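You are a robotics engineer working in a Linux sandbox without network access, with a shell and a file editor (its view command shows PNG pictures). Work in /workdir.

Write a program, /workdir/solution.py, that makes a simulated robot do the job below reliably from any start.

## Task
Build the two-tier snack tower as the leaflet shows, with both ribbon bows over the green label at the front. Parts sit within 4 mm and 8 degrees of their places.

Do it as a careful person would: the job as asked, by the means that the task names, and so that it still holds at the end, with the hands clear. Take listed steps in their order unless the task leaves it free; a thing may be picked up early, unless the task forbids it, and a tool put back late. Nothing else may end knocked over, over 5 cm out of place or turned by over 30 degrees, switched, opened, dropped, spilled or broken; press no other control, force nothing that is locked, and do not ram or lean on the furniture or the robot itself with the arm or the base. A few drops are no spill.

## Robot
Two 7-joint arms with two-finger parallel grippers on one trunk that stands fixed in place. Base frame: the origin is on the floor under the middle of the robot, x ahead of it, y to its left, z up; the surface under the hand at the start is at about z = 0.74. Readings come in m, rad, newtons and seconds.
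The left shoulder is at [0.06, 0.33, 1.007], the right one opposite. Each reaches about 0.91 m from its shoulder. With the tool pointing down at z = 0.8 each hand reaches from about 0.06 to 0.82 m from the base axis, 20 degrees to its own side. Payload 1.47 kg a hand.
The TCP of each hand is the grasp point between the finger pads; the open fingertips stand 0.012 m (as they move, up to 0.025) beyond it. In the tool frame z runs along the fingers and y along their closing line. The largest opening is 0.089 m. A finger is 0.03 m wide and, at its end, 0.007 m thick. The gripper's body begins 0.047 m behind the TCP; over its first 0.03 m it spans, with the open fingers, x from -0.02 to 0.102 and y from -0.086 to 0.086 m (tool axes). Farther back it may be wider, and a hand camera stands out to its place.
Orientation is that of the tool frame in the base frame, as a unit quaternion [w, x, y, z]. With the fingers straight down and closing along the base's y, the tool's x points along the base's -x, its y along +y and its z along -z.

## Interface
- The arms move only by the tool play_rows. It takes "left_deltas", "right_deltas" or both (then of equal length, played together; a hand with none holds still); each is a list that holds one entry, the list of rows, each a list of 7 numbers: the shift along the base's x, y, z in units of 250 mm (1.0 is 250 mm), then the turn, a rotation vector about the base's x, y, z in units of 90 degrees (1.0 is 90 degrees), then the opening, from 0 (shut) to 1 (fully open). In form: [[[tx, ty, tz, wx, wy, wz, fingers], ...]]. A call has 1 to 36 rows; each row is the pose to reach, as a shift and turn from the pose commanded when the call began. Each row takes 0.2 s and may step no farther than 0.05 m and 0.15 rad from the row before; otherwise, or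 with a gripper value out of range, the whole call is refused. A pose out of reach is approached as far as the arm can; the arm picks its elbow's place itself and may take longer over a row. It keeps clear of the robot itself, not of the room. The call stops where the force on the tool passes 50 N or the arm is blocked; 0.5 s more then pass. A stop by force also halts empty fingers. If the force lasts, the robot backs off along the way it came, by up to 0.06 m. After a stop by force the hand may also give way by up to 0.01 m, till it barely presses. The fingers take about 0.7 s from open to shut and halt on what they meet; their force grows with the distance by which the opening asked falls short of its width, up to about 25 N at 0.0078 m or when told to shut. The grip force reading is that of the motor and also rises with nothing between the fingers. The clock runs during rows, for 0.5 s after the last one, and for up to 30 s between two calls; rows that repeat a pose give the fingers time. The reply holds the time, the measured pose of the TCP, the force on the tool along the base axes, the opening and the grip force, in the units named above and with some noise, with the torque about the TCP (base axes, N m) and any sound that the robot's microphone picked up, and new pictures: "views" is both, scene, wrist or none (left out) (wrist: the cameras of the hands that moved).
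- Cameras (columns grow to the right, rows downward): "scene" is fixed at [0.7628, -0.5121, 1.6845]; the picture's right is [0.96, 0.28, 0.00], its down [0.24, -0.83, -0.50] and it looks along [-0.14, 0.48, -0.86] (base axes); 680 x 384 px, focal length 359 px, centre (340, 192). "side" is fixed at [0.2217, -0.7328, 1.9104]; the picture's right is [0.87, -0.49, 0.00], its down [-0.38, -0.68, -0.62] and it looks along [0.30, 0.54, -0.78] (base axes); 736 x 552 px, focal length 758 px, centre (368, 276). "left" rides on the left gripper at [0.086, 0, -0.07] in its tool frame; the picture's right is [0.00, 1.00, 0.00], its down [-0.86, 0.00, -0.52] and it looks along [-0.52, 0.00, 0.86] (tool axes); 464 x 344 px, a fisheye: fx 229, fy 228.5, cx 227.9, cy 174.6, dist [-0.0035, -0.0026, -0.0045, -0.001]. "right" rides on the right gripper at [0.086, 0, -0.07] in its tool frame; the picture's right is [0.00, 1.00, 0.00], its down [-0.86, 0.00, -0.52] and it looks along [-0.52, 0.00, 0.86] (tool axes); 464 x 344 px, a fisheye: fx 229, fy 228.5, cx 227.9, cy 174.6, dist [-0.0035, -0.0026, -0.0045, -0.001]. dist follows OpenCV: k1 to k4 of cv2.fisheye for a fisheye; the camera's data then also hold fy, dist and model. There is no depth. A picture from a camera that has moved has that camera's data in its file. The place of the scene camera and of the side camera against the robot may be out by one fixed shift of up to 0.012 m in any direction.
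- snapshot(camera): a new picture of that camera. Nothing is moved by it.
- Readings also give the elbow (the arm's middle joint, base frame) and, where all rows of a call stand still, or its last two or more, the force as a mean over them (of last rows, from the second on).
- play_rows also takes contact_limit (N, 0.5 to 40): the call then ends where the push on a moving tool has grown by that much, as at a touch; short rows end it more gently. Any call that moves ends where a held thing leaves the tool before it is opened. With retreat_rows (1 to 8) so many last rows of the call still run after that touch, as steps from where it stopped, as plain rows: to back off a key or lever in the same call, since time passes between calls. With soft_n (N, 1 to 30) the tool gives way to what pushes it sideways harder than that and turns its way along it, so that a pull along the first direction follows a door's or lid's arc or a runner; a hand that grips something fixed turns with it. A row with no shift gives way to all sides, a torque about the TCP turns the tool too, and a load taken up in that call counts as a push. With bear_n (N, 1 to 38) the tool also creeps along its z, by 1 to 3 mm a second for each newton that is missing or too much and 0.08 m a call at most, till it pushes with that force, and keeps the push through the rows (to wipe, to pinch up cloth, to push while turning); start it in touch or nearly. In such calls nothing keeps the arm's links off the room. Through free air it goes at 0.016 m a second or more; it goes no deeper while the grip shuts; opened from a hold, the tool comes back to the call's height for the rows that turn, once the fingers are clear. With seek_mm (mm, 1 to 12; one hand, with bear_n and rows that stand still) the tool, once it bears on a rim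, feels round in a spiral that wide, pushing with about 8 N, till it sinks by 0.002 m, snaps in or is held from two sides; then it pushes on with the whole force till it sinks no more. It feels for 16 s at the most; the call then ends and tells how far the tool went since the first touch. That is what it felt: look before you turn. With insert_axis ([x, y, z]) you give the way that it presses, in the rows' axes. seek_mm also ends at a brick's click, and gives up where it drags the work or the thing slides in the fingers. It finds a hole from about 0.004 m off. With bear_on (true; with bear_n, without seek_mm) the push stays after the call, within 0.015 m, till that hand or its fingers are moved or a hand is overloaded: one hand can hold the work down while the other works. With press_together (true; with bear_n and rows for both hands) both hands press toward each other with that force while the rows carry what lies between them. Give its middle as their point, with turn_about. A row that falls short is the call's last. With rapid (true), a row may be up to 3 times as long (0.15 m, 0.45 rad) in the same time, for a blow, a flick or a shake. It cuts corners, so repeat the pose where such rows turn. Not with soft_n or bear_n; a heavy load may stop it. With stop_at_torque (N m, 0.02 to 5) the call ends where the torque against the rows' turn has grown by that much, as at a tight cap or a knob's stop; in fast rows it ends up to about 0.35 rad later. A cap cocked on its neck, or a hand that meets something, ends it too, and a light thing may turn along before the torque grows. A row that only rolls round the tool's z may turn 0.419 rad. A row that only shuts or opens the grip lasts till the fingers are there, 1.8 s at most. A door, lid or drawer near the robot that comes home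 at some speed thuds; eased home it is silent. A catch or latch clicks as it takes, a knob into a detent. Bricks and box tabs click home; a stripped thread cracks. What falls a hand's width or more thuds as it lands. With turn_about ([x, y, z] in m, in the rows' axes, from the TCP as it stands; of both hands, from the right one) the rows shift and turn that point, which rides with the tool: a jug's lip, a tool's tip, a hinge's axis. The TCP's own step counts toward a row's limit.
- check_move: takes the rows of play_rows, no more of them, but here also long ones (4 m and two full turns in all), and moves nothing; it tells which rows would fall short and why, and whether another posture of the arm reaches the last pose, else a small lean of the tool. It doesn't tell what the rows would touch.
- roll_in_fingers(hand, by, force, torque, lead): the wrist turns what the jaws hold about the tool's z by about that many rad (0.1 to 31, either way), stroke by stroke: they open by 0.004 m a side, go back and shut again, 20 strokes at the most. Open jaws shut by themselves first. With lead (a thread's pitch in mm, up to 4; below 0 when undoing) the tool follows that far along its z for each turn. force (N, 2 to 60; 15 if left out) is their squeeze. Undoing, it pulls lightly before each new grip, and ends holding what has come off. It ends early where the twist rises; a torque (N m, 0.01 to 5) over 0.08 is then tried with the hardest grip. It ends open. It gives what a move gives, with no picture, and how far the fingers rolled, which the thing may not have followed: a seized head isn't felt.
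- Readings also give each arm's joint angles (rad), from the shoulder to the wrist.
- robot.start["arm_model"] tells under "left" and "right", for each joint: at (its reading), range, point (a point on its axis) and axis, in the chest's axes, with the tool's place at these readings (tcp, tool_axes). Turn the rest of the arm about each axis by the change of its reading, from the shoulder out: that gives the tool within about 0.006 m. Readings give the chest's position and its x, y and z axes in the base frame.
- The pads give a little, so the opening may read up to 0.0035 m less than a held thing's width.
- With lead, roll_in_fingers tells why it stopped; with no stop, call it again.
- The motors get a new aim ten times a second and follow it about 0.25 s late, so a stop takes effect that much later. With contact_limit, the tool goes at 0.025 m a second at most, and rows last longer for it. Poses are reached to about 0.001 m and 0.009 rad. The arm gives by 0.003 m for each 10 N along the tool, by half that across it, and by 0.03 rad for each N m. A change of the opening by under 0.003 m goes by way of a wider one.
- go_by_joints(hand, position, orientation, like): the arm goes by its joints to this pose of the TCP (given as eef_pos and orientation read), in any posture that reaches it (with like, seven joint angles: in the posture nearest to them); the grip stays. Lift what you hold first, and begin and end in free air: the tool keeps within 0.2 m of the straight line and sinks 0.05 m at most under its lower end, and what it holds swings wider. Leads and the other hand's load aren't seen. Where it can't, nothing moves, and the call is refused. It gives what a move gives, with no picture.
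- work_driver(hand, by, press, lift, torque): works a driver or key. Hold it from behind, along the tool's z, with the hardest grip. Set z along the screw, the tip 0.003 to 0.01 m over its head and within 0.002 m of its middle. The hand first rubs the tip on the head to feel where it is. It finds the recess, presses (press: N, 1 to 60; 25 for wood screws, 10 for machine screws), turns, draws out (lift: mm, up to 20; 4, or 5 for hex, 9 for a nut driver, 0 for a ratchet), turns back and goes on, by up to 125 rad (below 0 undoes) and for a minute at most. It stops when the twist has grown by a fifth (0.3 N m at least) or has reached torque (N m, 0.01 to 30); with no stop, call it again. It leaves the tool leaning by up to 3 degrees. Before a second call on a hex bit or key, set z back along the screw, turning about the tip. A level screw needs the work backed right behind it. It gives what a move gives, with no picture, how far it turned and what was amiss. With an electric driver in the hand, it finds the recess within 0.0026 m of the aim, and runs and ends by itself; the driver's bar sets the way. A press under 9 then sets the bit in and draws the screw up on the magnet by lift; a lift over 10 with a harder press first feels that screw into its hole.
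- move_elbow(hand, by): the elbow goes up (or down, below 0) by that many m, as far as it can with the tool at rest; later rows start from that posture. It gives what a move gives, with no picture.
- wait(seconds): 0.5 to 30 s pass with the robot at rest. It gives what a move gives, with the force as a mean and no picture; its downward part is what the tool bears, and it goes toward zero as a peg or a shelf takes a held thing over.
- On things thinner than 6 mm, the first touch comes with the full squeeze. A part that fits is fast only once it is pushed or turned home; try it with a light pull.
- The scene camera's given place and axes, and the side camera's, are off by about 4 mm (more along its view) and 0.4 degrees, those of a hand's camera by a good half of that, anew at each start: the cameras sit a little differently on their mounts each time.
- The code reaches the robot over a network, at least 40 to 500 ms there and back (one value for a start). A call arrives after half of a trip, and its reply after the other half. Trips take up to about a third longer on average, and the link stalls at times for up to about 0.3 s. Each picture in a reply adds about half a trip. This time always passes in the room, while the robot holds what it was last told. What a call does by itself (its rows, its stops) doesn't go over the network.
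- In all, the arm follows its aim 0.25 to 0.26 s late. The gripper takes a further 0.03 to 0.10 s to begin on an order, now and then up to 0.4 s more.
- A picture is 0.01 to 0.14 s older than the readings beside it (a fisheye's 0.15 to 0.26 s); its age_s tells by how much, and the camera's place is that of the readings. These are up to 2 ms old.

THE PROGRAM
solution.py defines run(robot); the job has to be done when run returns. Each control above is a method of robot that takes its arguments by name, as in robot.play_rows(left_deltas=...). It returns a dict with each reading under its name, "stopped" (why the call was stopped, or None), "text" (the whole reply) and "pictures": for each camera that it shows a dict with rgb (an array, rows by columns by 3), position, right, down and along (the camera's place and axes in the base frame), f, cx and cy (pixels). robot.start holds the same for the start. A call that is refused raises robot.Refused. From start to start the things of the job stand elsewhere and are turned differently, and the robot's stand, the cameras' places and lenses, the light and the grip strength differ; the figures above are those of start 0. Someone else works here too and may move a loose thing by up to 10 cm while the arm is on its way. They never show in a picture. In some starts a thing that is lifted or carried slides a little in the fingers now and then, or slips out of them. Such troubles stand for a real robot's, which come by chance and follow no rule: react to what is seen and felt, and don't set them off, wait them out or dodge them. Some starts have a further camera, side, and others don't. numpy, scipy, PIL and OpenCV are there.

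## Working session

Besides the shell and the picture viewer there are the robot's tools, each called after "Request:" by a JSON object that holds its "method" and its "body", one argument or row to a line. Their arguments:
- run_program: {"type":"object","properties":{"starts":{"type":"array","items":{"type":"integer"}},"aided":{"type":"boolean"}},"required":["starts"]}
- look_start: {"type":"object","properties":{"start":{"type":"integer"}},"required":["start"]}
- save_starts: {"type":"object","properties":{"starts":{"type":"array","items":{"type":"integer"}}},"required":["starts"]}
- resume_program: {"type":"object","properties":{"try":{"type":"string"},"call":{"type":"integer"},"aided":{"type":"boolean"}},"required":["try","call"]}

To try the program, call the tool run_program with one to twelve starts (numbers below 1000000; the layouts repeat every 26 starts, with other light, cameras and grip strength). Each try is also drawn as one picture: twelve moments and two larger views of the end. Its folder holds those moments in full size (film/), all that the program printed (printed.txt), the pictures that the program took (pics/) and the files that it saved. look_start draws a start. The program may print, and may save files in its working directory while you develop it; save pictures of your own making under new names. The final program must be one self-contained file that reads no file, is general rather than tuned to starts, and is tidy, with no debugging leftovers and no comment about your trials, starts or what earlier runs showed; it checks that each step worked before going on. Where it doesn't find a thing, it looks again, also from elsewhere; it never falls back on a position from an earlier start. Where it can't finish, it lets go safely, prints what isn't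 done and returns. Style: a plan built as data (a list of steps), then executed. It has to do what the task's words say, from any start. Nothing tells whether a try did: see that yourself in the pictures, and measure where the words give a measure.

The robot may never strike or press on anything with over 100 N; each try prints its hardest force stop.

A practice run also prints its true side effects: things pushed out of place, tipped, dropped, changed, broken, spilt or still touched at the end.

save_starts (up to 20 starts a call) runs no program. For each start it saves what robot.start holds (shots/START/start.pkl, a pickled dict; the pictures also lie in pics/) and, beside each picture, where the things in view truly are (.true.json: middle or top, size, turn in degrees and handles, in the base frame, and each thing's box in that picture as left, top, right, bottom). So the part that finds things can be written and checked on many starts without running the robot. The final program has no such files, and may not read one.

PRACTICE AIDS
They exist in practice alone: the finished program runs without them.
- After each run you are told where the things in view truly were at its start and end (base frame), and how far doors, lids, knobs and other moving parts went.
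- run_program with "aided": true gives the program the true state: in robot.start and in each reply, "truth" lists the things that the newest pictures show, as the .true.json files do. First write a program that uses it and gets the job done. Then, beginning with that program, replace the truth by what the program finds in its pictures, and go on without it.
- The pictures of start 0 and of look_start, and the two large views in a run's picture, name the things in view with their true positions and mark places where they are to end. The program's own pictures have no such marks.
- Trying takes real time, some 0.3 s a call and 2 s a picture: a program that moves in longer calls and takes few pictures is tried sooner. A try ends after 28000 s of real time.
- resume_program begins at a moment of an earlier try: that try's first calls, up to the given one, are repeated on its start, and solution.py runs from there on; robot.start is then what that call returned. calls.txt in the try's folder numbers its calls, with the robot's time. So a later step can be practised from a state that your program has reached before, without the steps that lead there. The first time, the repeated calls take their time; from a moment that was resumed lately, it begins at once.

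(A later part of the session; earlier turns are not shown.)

```bash
cd /workdir/dev; cat p6_scene.py p7_hand.py
```

```text
# ---------------------------------------------------------------- what stands where

STOCK = {BASE: 1, TIER: 1, LARGE_HOOP: 1, SMALL_HOOP: 1, GREEN_PACK: 4, BROWN_PACK: 4, TOFFEE: 4, TOPPER: 1, COLUMN: 1}
TABLE_SPAN = np.array([(-0.41, 0.365), (-0.76, 0.67)])


class Trouble(Exception):
    """A step went wrong in a way that a fresh look may put right."""


@dataclass(eq=False)
class Thing:
    """A thing on the table. Once it is in its place, `step` is the step that put it there."""
    shape: Shape
    frame: np.ndarray
    step: object = None

    @property
    def solids(self):
        return placed(self.frame, self.shape.solids)

    @property
    def middle(self):
        return apply(self.frame, self.shape.middle)


def spun(frame, angles):
    return np.array([frame @ turn(Z, angle) for angle in angles])


def lettering(shape, frame, views):
    """Above zero where the lettered half of a pack's faces is the upper one in its frame."""
    thick, wide, tall = shape.size
    across, along = np.meshgrid(np.array([-0.36, -0.3, -0.24, 0.24, 0.3, 0.36]) * wide, np.linspace(0.04, 0.96, 46) * tall)
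    vote = 0.0
    for view in views:
        sight = apply(inv(frame), view.eye[:3, 3]) - shape.middle
        face = np.dstack([np.full(across.shape, np.sign(sight[0]) * thick / 2), across, along])
        columns, rows = np.moveaxis(view.project(apply(frame, face)), -1, 0)
        shown = np.isin(sample(view.labels, columns, rows, UNSEEN, cv2.INTER_NEAREST), shape.colours)
        if shown.mean() > 0.9 and abs(unit(sight)[0]) > 0.3:
            red = np.log(sample(view.image, columns, rows)[..., 0] + 10.0).mean(1)
            ink = np.abs(red - ndimage.gaussian_filter1d(red, 3, mode="nearest"))
            vote += (ink[25:-2].sum() - ink[2:-25].sum()) * abs(sight[0]) / np.linalg.norm(sight) ** 3
    return vote


class Scene:
    """The mat and the things on the table, as the pictures have shown them."""

    def __init__(self, plan):
        self.plan, self.mat = plan, None
        self.things, self.carried = [], []
        self.rng = np.random.default_rng(0)

    def all(self, *shapes):
        return [thing for thing in self.things if thing.shape in shapes]

    def one(self, shape):
        if not self.all(shape):
            raise Trouble(f"the {shape.name} is not in sight")
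        return self.all(shape)[0]

    def loose(self, *shapes):
        return [thing for thing in self.all(*shapes) if thing.step is None]

    def missing(self):
        return [shape for shape, count in STOCK.items() if len(self.all(shape)) + self.carried.count(shape) < count]

    def solids(self, *but):
        return np.vstack([np.zeros((0, 17))] + [thing.solids for thing in self.things if thing not in but])

    def room(self):
        """Table, mat and the two walls."""
        (near, far), (right, left) = TABLE_SPAN
        return placed(self.mat, [block((near, far), (right, left), (-0.1, 0)),
                                 block(*np.outer(MAT_SIZE / 2, (-1, 1)), (-0.05, MAT_TOP - TABLE)),
                                 block((far, far + 0.2), (-1, 1), (0, 1.5)), block((-1, 1), (left, left + 0.2), (0, 1.5))])

    def inside_mat(self, points):
        """How far points lie inside the mat's edge."""
        return (MAT_SIZE / 2 - np.abs(apply(inv(self.mat), points)[..., :2])).min(-1)

    def ground(self, points):
        return np.where(self.inside_mat(points) > 0, MAT_TOP, TABLE)

    def on_table(self, points):
        local = apply(inv(self.mat), points)[..., :2]
        return ((local > TABLE_SPAN[:, 0]) & (local < TABLE_SPAN[:, 1])).all(-1)

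    def riders(self, thing):
        """The seated things that this one bears, directly or not."""
        if thing.step is None and thing.shape is not BASE:
            return []
        direct = [other for other in self.things if other.step and other.step.host is thing.shape]
        return direct + [rider for other in direct for rider in self.riders(other)]

    def move(self, thing, frame):
        change = frame @ inv(thing.frame)
        for part in [thing] + self.riders(thing):
            part.frame = change @ part.frame

    def open_steps(self):
        return [step for step in self.plan if step.host and not any(thing.step is step for thing in self.things)]

    def place(self, step):
        """The pose that a step's part is to have; None while what bears it is not in its own place."""
        hosts = [thing for thing in self.all(step.host) if thing.step or thing.shape is BASE]
        return hosts[0].frame @ step.offset if hosts else None

    def recognise(self):
        """Mark the loose things that sit in a step's place."""
        for step in self.plan:
            if step in self.open_steps() and (place := self.place(step)) is not None:
                for thing, symmetry in itertools.product(self.loose(step.shape), step.shape.symmetries):
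                    distance, angle = apart(thing.frame @ symmetry @ pose(step.shape.middle), place @ pose(step.shape.middle))
                    if distance < 0.0037 and angle < 7:
                        thing.frame, thing.step = thing.frame @ symmetry, step
                        break

    def find_mat(self, views):
        maps = [evidence(view.labels, MAT.colours) for view in views]
        frames = np.array([shift(x, y, TABLE) for x in np.arange(0.35, 0.9, 0.02) for y in np.arange(-0.4, 0.4, 0.02)])
        frame = frames[coverage(MAT.patches, frames, views, maps)[0].argmax()]
        self.mat = climb(MAT, frame, views, maps, (0.02, 0.02, 0, 0, 0, 0), self.rng)[0]

    def find_leaflet(self, views):
        starts = [self.mat @ shift(x, y) for x in (0.18, 0.21) for y in np.arange(-0.12, 0.13, 0.03)]
        best = max((fit(LEAFLET, start, views, (0.01, 0.01, 0, 0, 0, 0.03), reach=12) for start in starts),
                   key=lambda result: result.support)
        note("leaflet", (inv(self.mat) @ best.frame)[:3, 3], heading(best.frame), best.support)  #dbg
        self.things = [Thing(LEAFLET, best.frame)] + [thing for thing in self.things if thing.shape is not LEAFLET]

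    def label_votes(self, frame, views):
        """The green seen on each of the base's four sides."""
        return coverage(LABEL, spun(frame, range(0, 360, 90)), views, self.maps(GREEN_PACK, views))[0]

    def maps(self, shape, views, but=()):
        """The evidence for a shape in each view, without that which other things account for."""
        rivals = self.solids(*but, *[thing for thing in self.things if not set(thing.shape.colours) & set(shape.colours)])
        out = [evidence(view.labels, shape.colours) for view in views]
        return [np.where(view.outline(rivals, 2), np.minimum(weights, 0) * 0.3, weights) for view, weights in zip(views, out)]

    def at_rest(self, shape, frame):
        """The level pose on the table that the frame is close to, if there is one."""
        middle = apply(frame, shape.middle)
        for rest in shape.rests:
            up = rest[2, :3] * (np.sign(frame[2, :3] @ rest[2, :3]) if shape in BOXES else 1)
            slant = np.cross(frame[:3, :3] @ up, Z)
            height = self.ground(middle) + apply(rest, shape.middle)[2]
            if frame[2, :3] @ up > math.cos(math.radians(9)) and abs(middle[2] - height) < 0.0065:
                spin = unit(slant) * math.asin(np.linalg.norm(slant))
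                return nudged(frame, shape.middle, np.r_[0, 0, height - middle[2], spin])[0]
        return None

    def refine(self, shape, frame, views, others):
        """Fit the edges: level on the table where that suits them, else freely."""
        free = fit(shape, frame, views, FREE_SPREAD, others)
        rest = self.at_rest(shape, frame)
        rest = self.at_rest(shape, free.frame) if rest is None else rest
        if rest is None or shape is TOPPER:
            return free
        rested = fit(shape, rest, views, LEVEL_SPREAD, others)
        return rested if rested.support > 0.75 * free.support - 0.05 else free

    def starts(self, shape, views, maps):
        """Rough poses at which the shape covers pixels of its colour, on the table or on the tower."""
        found, others = [], np.vstack([self.solids(*self.all(STAND)), self.room()[2:]])
        towers = [thing for thing in self.all(BASE) if self.riders(thing)]
        for rest, height in itertools.product(shape.rests, (0, BASE_TOP, 0.106) if towers else (0,)):
            frames = guesses(shape, shift(z=height) @ rest, views, maps, self.ground, 4000, self.rng)
            middles = frames[:, :3, :3] @ shape.middle + frames[:, :3, 3]
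            frames = frames[np.linalg.norm((middles - towers[0].middle)[:, :2], axis=1) < 0.12 if height else self.on_table(middles)]
            frames = frames[np.argsort(-coverage(shape.patches, frames, views, maps)[0])[:60]]
            frames = frames[clearance(placed(frames, shape.solids), others) > -0.014]
            for _ in range(2):
                if len(frames):
                    found.append(climb(shape, frames[0], views, maps, (0.008, 0.008, 0, 0, 0, 0.5), self.rng))
                    frames = frames[np.abs(frames - frames[0]).max((1, 2)) > 0.3]
        found.sort(key=lambda pair: -pair[1])
        frames = [frame for frame, score in found if score > max(0.3 * found[0][1], 30)][:4]
        if not frames:
            return []
        if shape in HOOPS:
            frames = spun(frames[0], range(0, 360, 3))
            return [frames[coverage(shape.patches, frames, views, maps)[0].argmax()]]
        if shape in (BASE, TIER):
            return spun(frames[0], range(0, 90, 10))
        tilted = frames[:2] + [frames[0] @ turn(Z, 180)] * (shape is TOPPER)
        spread = (0.006, 0.006, 0.008, 0.25, 0.25, 0.2)
        return frames + [climb(shape, frame, views, maps, spread, self.rng, 10)[0] for frame in tilted]

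    def search(self, shape, views):
        """The pose of the surest further thing of this shape, or None."""
        maps, best, merit = self.maps(shape, views), None, 0
        places = [self.place(step) for step in self.open_steps() if step.shape is shape]
        results = [fit(shape, place, views, SEATED_SPREAD, self.solids()) for place in places if place is not None]
        for result in results + [self.refine(shape, start, views, self.solids()) for start in self.starts(shape, views, maps)]:
            (score,), (area,) = coverage(shape.patches, result.frame, views, maps)
            if score > max(150, 0.45 * area) and result.support > 0.3:
                worth = score / area + result.support + 0.15 * math.log(score)
                if worth > merit:
                    best, merit = result.frame, worth
                    info = round(score), round(score / area, 2), round(result.support, 2)  #dbg
        if best is not None: note("search", shape.name, apply(best, shape.middle), *info)  #dbg
        return best

    def complete(self, views):
        """Add the missing things that the views show."""
        for shape in self.missing():
            while shape in self.missing() and (frame := self.search(shape, views)) is not None:
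                self.things.append(Thing(shape, frame))
                self.orient(self.things[-1], views)
                self.recognise()

    def orient(self, thing, views):
        """Settle a new thing's front or top, and the stand that an upright topper must be in."""
        if thing.shape is BASE:
            thing.frame = thing.frame @ turn(Z, 90 * self.label_votes(thing.frame, views).argmax())
        elif thing.shape is TOPPER and thing.frame[2, 2] > 0.9 and thing.frame[2, 3] < MAT_TOP + 0.05:
            foot = pose(np.r_[thing.frame[:2, 3], self.ground(thing.frame[:3, 3])]) @ turn(Z, heading(thing.frame))
            self.things = [other for other in self.things if other.shape is not STAND] + [Thing(STAND, foot)]
        elif thing.shape in BOXES[1:] and lettering(thing.shape, thing.frame, views) < (-1.5 if thing.frame[2, 2] > 0.9 else 0):
            note("flip", thing.shape.name, thing.middle, lettering(thing.shape, thing.frame, views))  #dbg
            thing.frame = thing.frame @ shift(z=thing.shape.size[2]) @ turn(X, 180)

    def review(self, views, others):
        """The things that the views show not to be where they were."""
        gone = []
        for thing in self.all(*STOCK):
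            right, wrong = presence(thing.shape, thing.frame, views, np.vstack([self.solids(thing), others]))
            if wrong > max(120, 0.7 * right):
                note("gone", thing.shape.name, thing.middle, round(right), round(wrong))  #dbg
                gone.append(thing)
        return gone

    def update(self, views, others):
        """Forget what has left its place and look for all that is missing. A moved base takes its load along."""
        gone = self.review(views, others)
        for base in [thing for thing in gone if thing.shape is BASE and self.riders(thing)]:
            things, self.things = self.things, [thing for thing in self.things if thing is not base and not thing.step]
            frame, self.things = self.search(BASE, views), things
            if frame is not None:
                self.move(base, min(spun(frame, range(0, 360, 90)), key=lambda turned: apart(turned, base.frame)[1]))
                gone = self.review(views, others)
        self.things = [thing for thing in self.things if thing not in gone]
        self.complete(views)


# ---------------------------------------------------------------- moving a hand

class Link:
    """The robot with its newest readings."""

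    def __init__(self, robot):
        self.robot, self.state = robot, robot.start

    def call(self, control, **arguments):
        self.state = getattr(self.robot, control)(**arguments)
        return self.state


def between(start, end, parts):
    """The poses at these parts of the straight way from one pose to another."""
    spin = Rotation.from_matrix(end[:3, :3] @ start[:3, :3].T).as_rotvec()
    return [pose(start[:3, 3] + part * (end[:3, 3] - start[:3, 3]), Rotation.from_rotvec(part * spin).as_matrix() @ start[:3, :3])
            for part in parts]


def line(stops, step):
    """Poses at most a step apart along straight lines through the stops, without the first."""
    out = []
    for start, end in zip(stops, stops[1:]):
        distance, angle = apart(start, end)
        count = max(1, math.ceil(distance / step), math.ceil(angle / 7.5))
        out += between(start, end, np.arange(1, count + 1) / count)
    return out


class Hand:
    """One arm with its gripper and camera. `held` is the thing in the fingers, with its pose in the tool's frame."""

    def __init__(self, link, side):
        self.link, self.side = link, side
        self.arm, self.camera = Arm(link.state, side), Camera()
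        self.aim, self.opening, self.held = self.tool, FULL_OPENING, None
        self.home = pose(self.arm.shoulder + (0.21, 0, 0.02)) @ POINTING_DOWN
        self.parked = self.solids(self.arm.solve(self.home)[0])[0]

    def read(self, name):
        return np.array(self.link.state[f"{self.side}_{name}"])

    @property
    def tool(self):
        return pose(self.read("eef_pos"), Rotation.from_quat(np.roll(self.read("orientation"), -1)).as_matrix())

    @property
    def joints(self):
        return self.read("joint angles")

    @property
    def width(self):
        return float(self.read("gripper_width"))

    @property
    def load(self):
        return self.held.solids if self.held else np.zeros((0, 17))

    def solids(self, joints=None):
        """Links, gripper and load at joint angles (n, 7), or as they stand."""
        tools, links = self.arm.forward(self.joints[None] if joints is None else joints)
        return np.concatenate([links, placed(tools, [*HOUSING, *fingers(self.width), *self.load])], 1)

    def check_hold(self):
        if self.held and self.width < 0.006:
            name, self.held = self.held.shape.name, None
            raise Trouble(f"the {name} slipped out of the fingers")

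    def glide(self, *targets, opening=None, step=0.03, rest=0, **options):
        """Go along straight lines through the targets; tell whether the last one was reached."""
        self.opening = self.opening if opening is None else float(np.clip(opening, 0, FULL_OPENING))
        poses = line([self.aim, *(targets or [self.aim])], step)
        poses += poses[-1:] * rest
        for first in range(0, len(poses), 36):
            rows = [np.r_[(frame[:3, 3] - self.aim[:3, 3]) / 0.25,
                          Rotation.from_matrix(frame[:3, :3] @ self.aim[:3, :3].T).as_rotvec() / (np.pi / 2),
                          self.opening / FULL_OPENING].tolist() for frame in poses[first:first + 36]]
            reply = self.link.call("play_rows", **{f"{self.side}_deltas": [rows]}, **options)
            if not self.arrive(poses[first:first + 36][-1], reply):
                return False
        return True

    def arrive(self, target, reply):
        reached = not reply["stopped"] and apart(self.tool, target)[0] < 0.007
        if not reached: note("short", self.side, (self.tool - target)[:3, 3], str(reply["stopped"])[:90], self.read("force"))  #dbg
        self.aim = target if reached else self.tool
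        self.check_hold()
        return reached

    def swing(self, target, joints):
        """Go by the joints, in halves where the tool would bulge; tell whether the robot did so."""
        postures = np.linspace(self.joints, joints, 11)
        tools = self.arm.forward(postures)[0]
        path = tools[:, :3, 3]
        if (np.linalg.norm(path - np.linspace(path[0], path[-1], 11), axis=1).max() > 0.17
                or path[:, 2].min() < min(path[0, 2], path[-1, 2]) - 0.04):
            return self.swing(tools[5], postures[5]) and self.swing(target, joints)
        orientation = np.roll(Rotation.from_matrix(target[:3, :3]).as_quat(), 1)
        try:
            reply = self.link.call("go_by_joints", hand=self.side, position=target[:3, 3].tolist(),
                                   orientation=orientation.tolist(), like=joints.tolist())
        except self.link.robot.Refused:
            note("refused", __import__("sys").exc_info()[1])  #dbg
            return False
        return self.arrive(target, reply)

    def way_is_clear(self, start, goal, obstacles):
        joints = np.linspace(start, goal, 3 + int(np.abs(goal - start).max() / 0.06))
        gaps = clearance(self.solids(joints), obstacles)
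        return gaps.min() >= min(0.015, gaps[0] - 0.002, gaps[-1] - 0.002)

    def travel(self, target, joints, obstacles):
        """Go to a pose in free air, by way of raised poses where the direct way is not clear."""
        if np.abs(joints - self.joints).max() < 0.03 and apart(self.aim, target)[0] < 0.001:
            return
        here = self.aim
        drawn_in = [pose(unit(self.arm.shoulder - frame[:3, 3]) * [0.08, 0.08, 0] + 0.07 * Z) @ frame for frame in (here, target)]
        middle = pose(np.r_[(here[:2, 3] + target[:2, 3]) / 2 * [0.8, 1], max(here[2, 3], target[2, 3], 1.0) + 0.06])
        stops = [shift(z=0.06) @ here, drawn_in[0], shift(z=0.06) @ target, drawn_in[1],
                 middle @ POINTING_DOWN, shift(0.12, 0, 0.08) @ self.home, target]
        solved = [self.arm.solve(stops[:2], self.joints), self.arm.solve(stops[2:4], joints), self.arm.solve(stops[4:6])]
        usable = np.isfinite(np.concatenate([cost for _, cost in solved] + [[0, 0]]))
        postures = np.vstack([posture for posture, _ in solved] + [joints, self.joints])
        routes = [[]] + [[a] for a in range(6)] + [[a, b] for a in (0, 1) for b in (2, 3, 4, 5)]
        routes += [[a, b] for a in (4, 5) for b in (2, 3)] + [[a, b, c] for a in (0, 1) for b in (4, 5) for c in (2, 3)]
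        clear = functools.cache(lambda a, b: usable[a] and usable[b] and self.way_is_clear(postures[a], postures[b], obstacles))
        for route in routes:
            legs = list(zip([7] + route, route + [6]))
            if all(clear(*leg) for leg in legs):
                if all(self.swing(stops[end], postures[end]) for _, end in legs):
                    return
                if self.aim is not here:
                    break
        raise Trouble(f"the {self.side} arm found no free way")

    def look(self, *robot):
        """Stand still for a moment and take a picture; `robot` are further solids of the robot that it may show."""
        self.glide(views="wrist")
        gripper = placed(self.tool, HOUSING[:2] + fingers(self.width))
        return View(self.link.state["pictures"][self.side], self.camera, [*gripper, *robot])
```

```bash
cd /workdir/dev; cat p8_planner.py
```

```text
# ---------------------------------------------------------------- choosing grips and routes

CRUISE = 0.868
RELEASE_GAP = 0.004


@dataclass(eq=False)
class Grip:
    """The tool's pose in a part's frame, the part's width there and the room left beside it."""
    frame: np.ndarray
    width: float
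    cost: float = 0.0
    gap: float = 0.007

    @property
    def opening(self):
        return self.width + 2 * self.gap


def jaws(point, yaw, tilt, beyond):
    """A tool that closes along y turned by yaw, leans by tilt, and has its fingertips so far beyond the point."""
    return pose(point) @ turn(Z, yaw) @ turn(Y, -tilt) @ shift(z=0.0244 - beyond) @ POINTING_DOWN


def box_grips(shape):
    thick, wide, tall = shape.size
    out = []
    for yaw in range(0, 360, 90):
        width, depth = (thick, wide) if yaw % 180 else (wide, thick)
        for tilt in range(-90, 91, 15):
            sine, cosine = math.sin(math.radians(tilt)), math.cos(math.radians(tilt))
            overshoot = 0.010 * abs(sine) + FINGER_HALF * cosine - depth / 2 + 0.0035
            aside = math.copysign(max(overshoot, 0), -tilt) if abs(tilt) > 30 else 0
            for down, extra in ((0.011 + 0.008 * abs(sine), 0), (0.036, 0.6))[:1 + (abs(tilt) > 30)]:
                frame = jaws(apply(turn(Z, yaw), (aside, 0, tall - down)), yaw, tilt, 0.010)
                for end in (pose(), shift(z=tall) @ turn(X, 180)):
                    out += [Grip(end @ frame, width, extra), Grip(end @ frame, width, extra + 1, 0.004)]
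    return out


def hoop_grips(shape):
    bow = (-shape.size[0] / 2 - 0.0155, 0, 0.007)
    return [Grip(jaws(bow, 0, tilt, 0.0034), 0.058, abs(tilt - 15) / 15, 0.008) for tilt in (15, 25)]


GRIPS = {shape: box_grips(shape) for shape in BOXES} | {shape: hoop_grips(shape) for shape in HOOPS} | {
    BASE: [Grip(jaws(pocket(0.0375, side, BASE_TOP)[:3, 3], side + yaw, tilt, 0.012), 0.033, gap=0.006)
           for side in range(0, 360, 90) for yaw in (90, -90) for tilt in (0,)],
    TIER: [Grip(jaws((0, 0, POST_TOP - 0.020), yaw, tilt, 0.012), 0.026, gap=0.010)
           for yaw in range(0, 360, 15) for tilt in (0, 15, 30)],
    TOPPER: [Grip(jaws((0, 0, 0.017), -90, tilt, 0.012), 0.014, gap=0.009) for tilt in (0, -15, -30, 15)]
            + [Grip(jaws((0, 0, 0.0385), yaw, tilt, 0.010), 0.051, 2) for yaw in (0, 180) for tilt in (0, 15, 30, 45, -45)],
}


@dataclass
class Route:
    """A straight-line path of the tool, with the posture at its first stop."""
    hand: Hand
    stops: list
    joints: np.ndarray
    cost: float


@dataclass
class Pick:
    thing: Thing
    grip: Grip
    route: Route
    lift: Route


def slant(tools):
    """The angle in degrees between the fingers and straight down."""
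    return np.degrees(np.arccos(np.clip(-tools[..., 2, 2], -1, 1)))


def lowest(solids):
    return (solids[:, 2] - extent(solids, Z[None, None])[:, 0]).min()


def highest(solids):
    return (solids[:, 2] + extent(solids, Z[None, None])[:, 0]).max()


class Planner:
    """Finds grips, and paths on which the arm reaches and touches nothing."""

    def __init__(self, scene, hands):
        self.scene, self.hands = scene, hands

    def obstacles(self, hand, *but):
        return np.vstack([self.scene.room(), self.scene.solids(*but)] + [other.parked for other in self.hands if other is not hand])

    def rate(self, hand, tools, gripper, obstacles, near=None):
        """Postures and costs of tool poses; the cost is infinite where a pose is out of reach or too tight."""
        joints, cost = hand.arm.solve(tools, near)
        chosen = np.isfinite(cost)
        if chosen.any():
            links = hand.arm.forward(joints[chosen])[1]
            gaps = np.min([clearance(placed(tools[chosen], gripper), obstacles),
                           clearance(placed(tools[chosen], HOUSING), obstacles) - 0.004,
                           clearance(links, obstacles) - 0.008], 0)
            cost[chosen] += np.where(gaps > 0.001, np.clip(1 - gaps / 0.012, 0, 1) ** 2 * 2, np.inf)
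        return joints, cost

    def trace(self, hand, stops, gripper, obstacles, near=None):
        """The route through the stops, or None."""
        tools = np.array([stops[0], *line(stops, 0.015)])
        if near is None:
            (near,), _ = hand.arm.solve(tools[len(tools) // 2])
        joints, cost = self.rate(hand, tools, gripper, obstacles, near)
        if not np.isfinite(cost).all() or np.abs(np.diff(joints[:, 3:], axis=0)).max() > 0.6:
            return None
        return Route(hand, list(stops), joints[0], float(cost.max()))

    def raised(self, hand, tool, solids, height):
        """Poses that have the solids above a height: straight up, then drawn ever nearer to the shoulder."""
        rise = max(0.01, height - lowest(placed(tool, [*solids, *HOUSING]))) * Z
        inward = unit((hand.arm.shoulder - tool[:3, 3]) * [1, 1, 0])
        return [pose(rise + pull * inward) @ tool for pull in (0, 0.025, 0.06)]

    def headroom(self, point, *but):
        """The height that is safely above the things round a point."""
        near = [thing for thing in self.scene.all(*STOCK) if thing not in but and np.linalg.norm((thing.middle - point)[:2]) < 0.13]
        return max([CRUISE] + [highest(thing.solids) + 0.012 for thing in near])

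    def approach(self, hand, thing, grip, but=()):
        """The route from above to the grip."""
        tool = thing.frame @ grip.frame
        near, open_fingers = tool @ shift(z=-0.035), fingers(grip.opening, grip.width)
        for hover in self.raised(hand, near, open_fingers, self.headroom(thing.middle) + 0.005):
            route = self.trace(hand, [hover, near, tool], open_fingers, self.obstacles(hand, thing, *but))
            if route:
                return route
        return None

    def lift(self, hand, thing, grip, near, but=()):
        """The route that takes a gripped thing up, clear of the others."""
        tool, load = thing.frame @ grip.frame, placed(inv(grip.frame), thing.shape.solids)
        free = shift(z=0.034 if thing.shape is TOPPER else 0.012) @ tool
        obstacles = self.obstacles(hand, thing, *but)
        if thing.shape is BASE:
            return self.trace(hand, [tool, free], fingers(grip.width), obstacles, near)
        for top in self.raised(hand, free, load, self.headroom(thing.middle, thing)):
            route = self.trace(hand, [tool, free, top], fingers(grip.width), obstacles, near)
            if route and clearance(placed(np.array(line([free, top], 0.01)), load), obstacles).min() > -0.002:
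                return route
        return None

    def options(self, thing, but=()):
        """Costs, hands and grips with which the thing can be held where it is, the cheapest first."""
        grips = [grip for grip in GRIPS[thing.shape] if slant(thing.frame @ grip.frame) < 65]
        out = []
        for width, gap in {(grip.width, grip.gap) for grip in grips}:
            group = [grip for grip in grips if (grip.width, grip.gap) == (width, gap)]
            tools = thing.frame @ np.array([grip.frame for grip in group])
            for hand in self.hands:
                costs = self.rate(hand, tools, fingers(group[0].opening, width), self.obstacles(hand, thing, *but))[1]
                out += [(cost + grip.cost + (angle / 40) ** 2, hand, grip)
                        for cost, grip, angle in zip(costs, group, slant(tools)) if np.isfinite(cost)]
        return sorted(out, key=lambda option: option[0])

    def pick(self, hand, thing, grip, but=()):
        route = self.approach(hand, thing, grip, but)
        lift = route and self.lift(hand, thing, grip, route.joints, but)
        return lift and Pick(thing, grip, route, lift)

    def delivery(self, hand, shape, held, width, goal, drop, but=(), steepest=36):
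        """The route that lowers a held thing straight into a goal, with room to let go and leave."""
        tool, load = goal @ inv(held), placed(held, shape.solids)
        if slant(tool) > steepest:
            return None
        height = max(self.headroom(goal[:3, 3], *but), lowest(placed(goal, shape.solids)) + drop + 0.012)
        above, obstacles = self.raised(hand, tool, load, height)[0], self.obstacles(hand, *but)
        route = self.trace(hand, [above, tool], fingers(width), obstacles)
        opened = fingers(width + 2 * RELEASE_GAP, width)
        if not route or not self.trace(hand, [tool, tool @ shift(z=-0.035)], opened, obstacles, route.joints):
            return None
        loose = self.scene.solids(*but, *[thing for thing in self.scene.things if thing.step or thing.shape is BASE])
        if clearance(placed(np.array(line([above, tool], 0.02)), load), loose).min() < 0.001:
            return None
        route.cost += (slant(tool) / 14) ** 2
        return route

    def installing(self, hand, held, width, step, but=()):
        """The best route to a step's place, and the symmetry of the part that it uses; or None."""
        goal = self.scene.place(step)
        routes = [(self.delivery(hand, step.shape, held @ symmetry, width, goal, step.depth, but), symmetry)
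                  for symmetry in step.shape.symmetries]
        return min((pair for pair in routes if pair[0]), key=lambda pair: pair[0].cost, default=None)

    def spots(self, hand, shape, but=()):
        """Free and level places on the table, the handiest first."""
        grid = np.array([(x, y, 0) for x in np.arange(-0.29, 0.13, 0.035) for y in np.arange(-0.42, 0.56, 0.035)])
        points = apply(self.scene.mat, grid)
        points[:, 2] = self.scene.ground(points)
        footprint = 0.03 if shape in BOXES else shape.radius
        rooms = clearance(placed(np.array([pose(point) for point in points]), [drum(footprint, 0.004, 0.1)]), self.scene.solids(*but), 0.08)
        handy = np.array([0.4, 0.25 * hand.arm.shoulder[1]])
        costs = 4 * np.linalg.norm(points[:, :2] - handy, axis=1) + 25 * (0.08 - rooms)
        usable = (rooms > 0.02) & (np.abs(self.scene.inside_mat(points)) > footprint + 0.005)
        return points[usable][np.argsort(costs[usable])]

    def staging(self, hand, shape, held, width, rest, accept, but=()):
        """The route that sets a held thing down on a free spot in a resting pose that is accepted; or None."""
        for spot in self.spots(hand, shape, but)[:30]:
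            goals = spun(pose(spot), range(0, 360, 20)) @ rest
            tools = goals @ inv(held)
            if slant(tools[0]) > 65:
                return None
            costs = self.rate(hand, tools, fingers(width + 2 * RELEASE_GAP, width), self.obstacles(hand, *but))[1]
            for index in np.argsort(costs)[:3]:
                route = np.isfinite(costs[index]) and self.delivery(hand, shape, held, width, goals[index], 0, but, 65)
                if route and accept(Thing(shape, goals[index])):
                    return route
        return None

    def direct(self, things, step, but=()):
        """The cheapest pick from which a step's place can be reached without letting go; or None."""
        away = (*but, *things) if len(things) == 1 else but
        ways = functools.cache(lambda hand, grip: self.installing(hand, inv(grip.frame), grip.width, step, away))
        best, least = None, np.inf
        options = [(cost, thing, hand, grip) for thing in things for cost, hand, grip in self.options(thing, but)]
        for cost, thing, hand, grip in sorted(options, key=lambda option: option[0]):
            if cost < least and ways(hand, grip) and cost + ways(hand, grip)[0].cost < least:
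                pick = self.pick(hand, thing, grip, but)
                if pick:
                    best, least = pick, cost + ways(hand, grip)[0].cost
        return best

    def setting_down(self, hand, shape, held, width, step, but=(), may_lie=True):
        """The route to the most useful rest for a held thing: fit for the step, else upright, else lying."""
        def serves(thing):
            return self.direct([thing], step, but) is not None

        upright = [shift(z=-lowest(np.array(shape.solids))) @ end for end in shape.symmetries[::4]]
        lying = [rest @ symmetry for rest in shape.rests[1:] for symmetry in shape.symmetries[:4] if may_lie]
        wishes = [(rest, serves) for rest in upright if step and step.shape is shape and shape is not TOPPER]
        wishes += [(rest, self.options) for rest in upright + lying]
        routes = (self.staging(hand, shape, held, width, rest, accept, but) for rest, accept in wishes)
        return next(filter(None, routes), None)

    def indirect(self, things, step, but=()):
        """The cheapest pick after which the thing can be stood on a free spot, or else laid there; or None."""
        options = [(cost + (min(slant(symmetry @ grip.frame) for symmetry in thing.shape.symmetries) / 40) ** 2, thing, hand, grip)
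                   for thing in things for cost, hand, grip in self.options(thing, but)]
        options.sort(key=lambda option: option[0])
        for may_lie, (_, thing, hand, grip) in itertools.product((False, True), options[:30]):
            pick = self.pick(hand, thing, grip, but)
            if pick and self.setting_down(hand, thing.shape, inv(grip.frame), grip.width, step, (*but, thing), may_lie):
                return pick
        return None

    def base_goal(self):
        """Where the base should stand: label to the front, and shifted a little if that helps the work."""
        base = self.scene.one(BASE)
        here = base.frame[:3, 3]
        points = here + level(np.vstack([(0, 0), circle(0.022, 12), circle(0.044, 24)]), 0)
        rooms = clearance(placed(np.array([pose(point) for point in points]), BASE.solids), self.scene.solids(base))
        strain = np.max([np.linalg.norm((points - hand.arm.shoulder)[:, :2], axis=1) for hand in self.hands], 0)
        costs = (np.maximum(strain - 0.66, 0) + 2 * np.maximum(0.075 - self.scene.inside_mat(points), 0)
                 + 0.2 * np.linalg.norm(points - here, axis=1) + np.maximum(0.025 - rooms, 0))
        costs[1:] += np.where(rooms[1:] < 0.012, np.inf, 0)
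        if abs(heading(base.frame)) < 12 and costs[0] - costs.min() < 0.045:
            return base.frame
        return pose(points[costs.argmin()])

    def base_move(self, goal):
        """A pick of the base, and the stops of the tool that carry it toward its goal."""
        base = self.scene.one(BASE)
        for part in (1, 1 / 2, 1 / 3):
            frames = between(base.frame, goal, np.linspace(0, part, 9))
            found = []
            for _, hand, grip in self.options(base):
                stops = [shift(z=0.012) @ frame @ grip.frame for frame in frames]
                route = self.trace(hand, stops, fingers(grip.opening), self.obstacles(hand, base))
                pick = route and self.pick(hand, base, grip)
                if pick and np.abs(pick.route.joints - route.joints)[3:].max() < 0.8:
                    found.append((route.cost, pick, stops))
            if found:
                return min(found, key=lambda option: option[0])[1:]
        raise Trouble("no grip on the base was found")

    def next_pick(self, step):
        """What to take up next for a step: its part, or else a pack that is in the way."""
        wanted, packs = self.scene.loose(step.shape), self.scene.loose(*BOXES)
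        base = self.scene.one(BASE).middle
        strays = [thing for thing in packs if np.linalg.norm((thing.middle - base)[:2]) < 0.11]
        if strays and (pick := self.indirect(strays, step)):
            return pick
        pick = self.direct(wanted, step) or (step.shape in BOXES and self.indirect(wanted, step))
        if pick:
            return pick
        points = np.array([thing.middle for thing in wanted] + [base])
        packs.sort(key=lambda thing: np.linalg.norm(points - thing.middle, axis=1).min())
        for count in (1, 2, 3):
            for blockers in itertools.combinations([thing for thing in packs if thing not in wanted][:4], count):
                if self.direct(wanted, step, blockers) or (step.shape in BOXES and self.indirect(wanted, step, blockers)):
                    if pick := self.indirect(blockers, None):
                        return pick
        raise Trouble(f"no grip on the {step.shape.name} was found")
```

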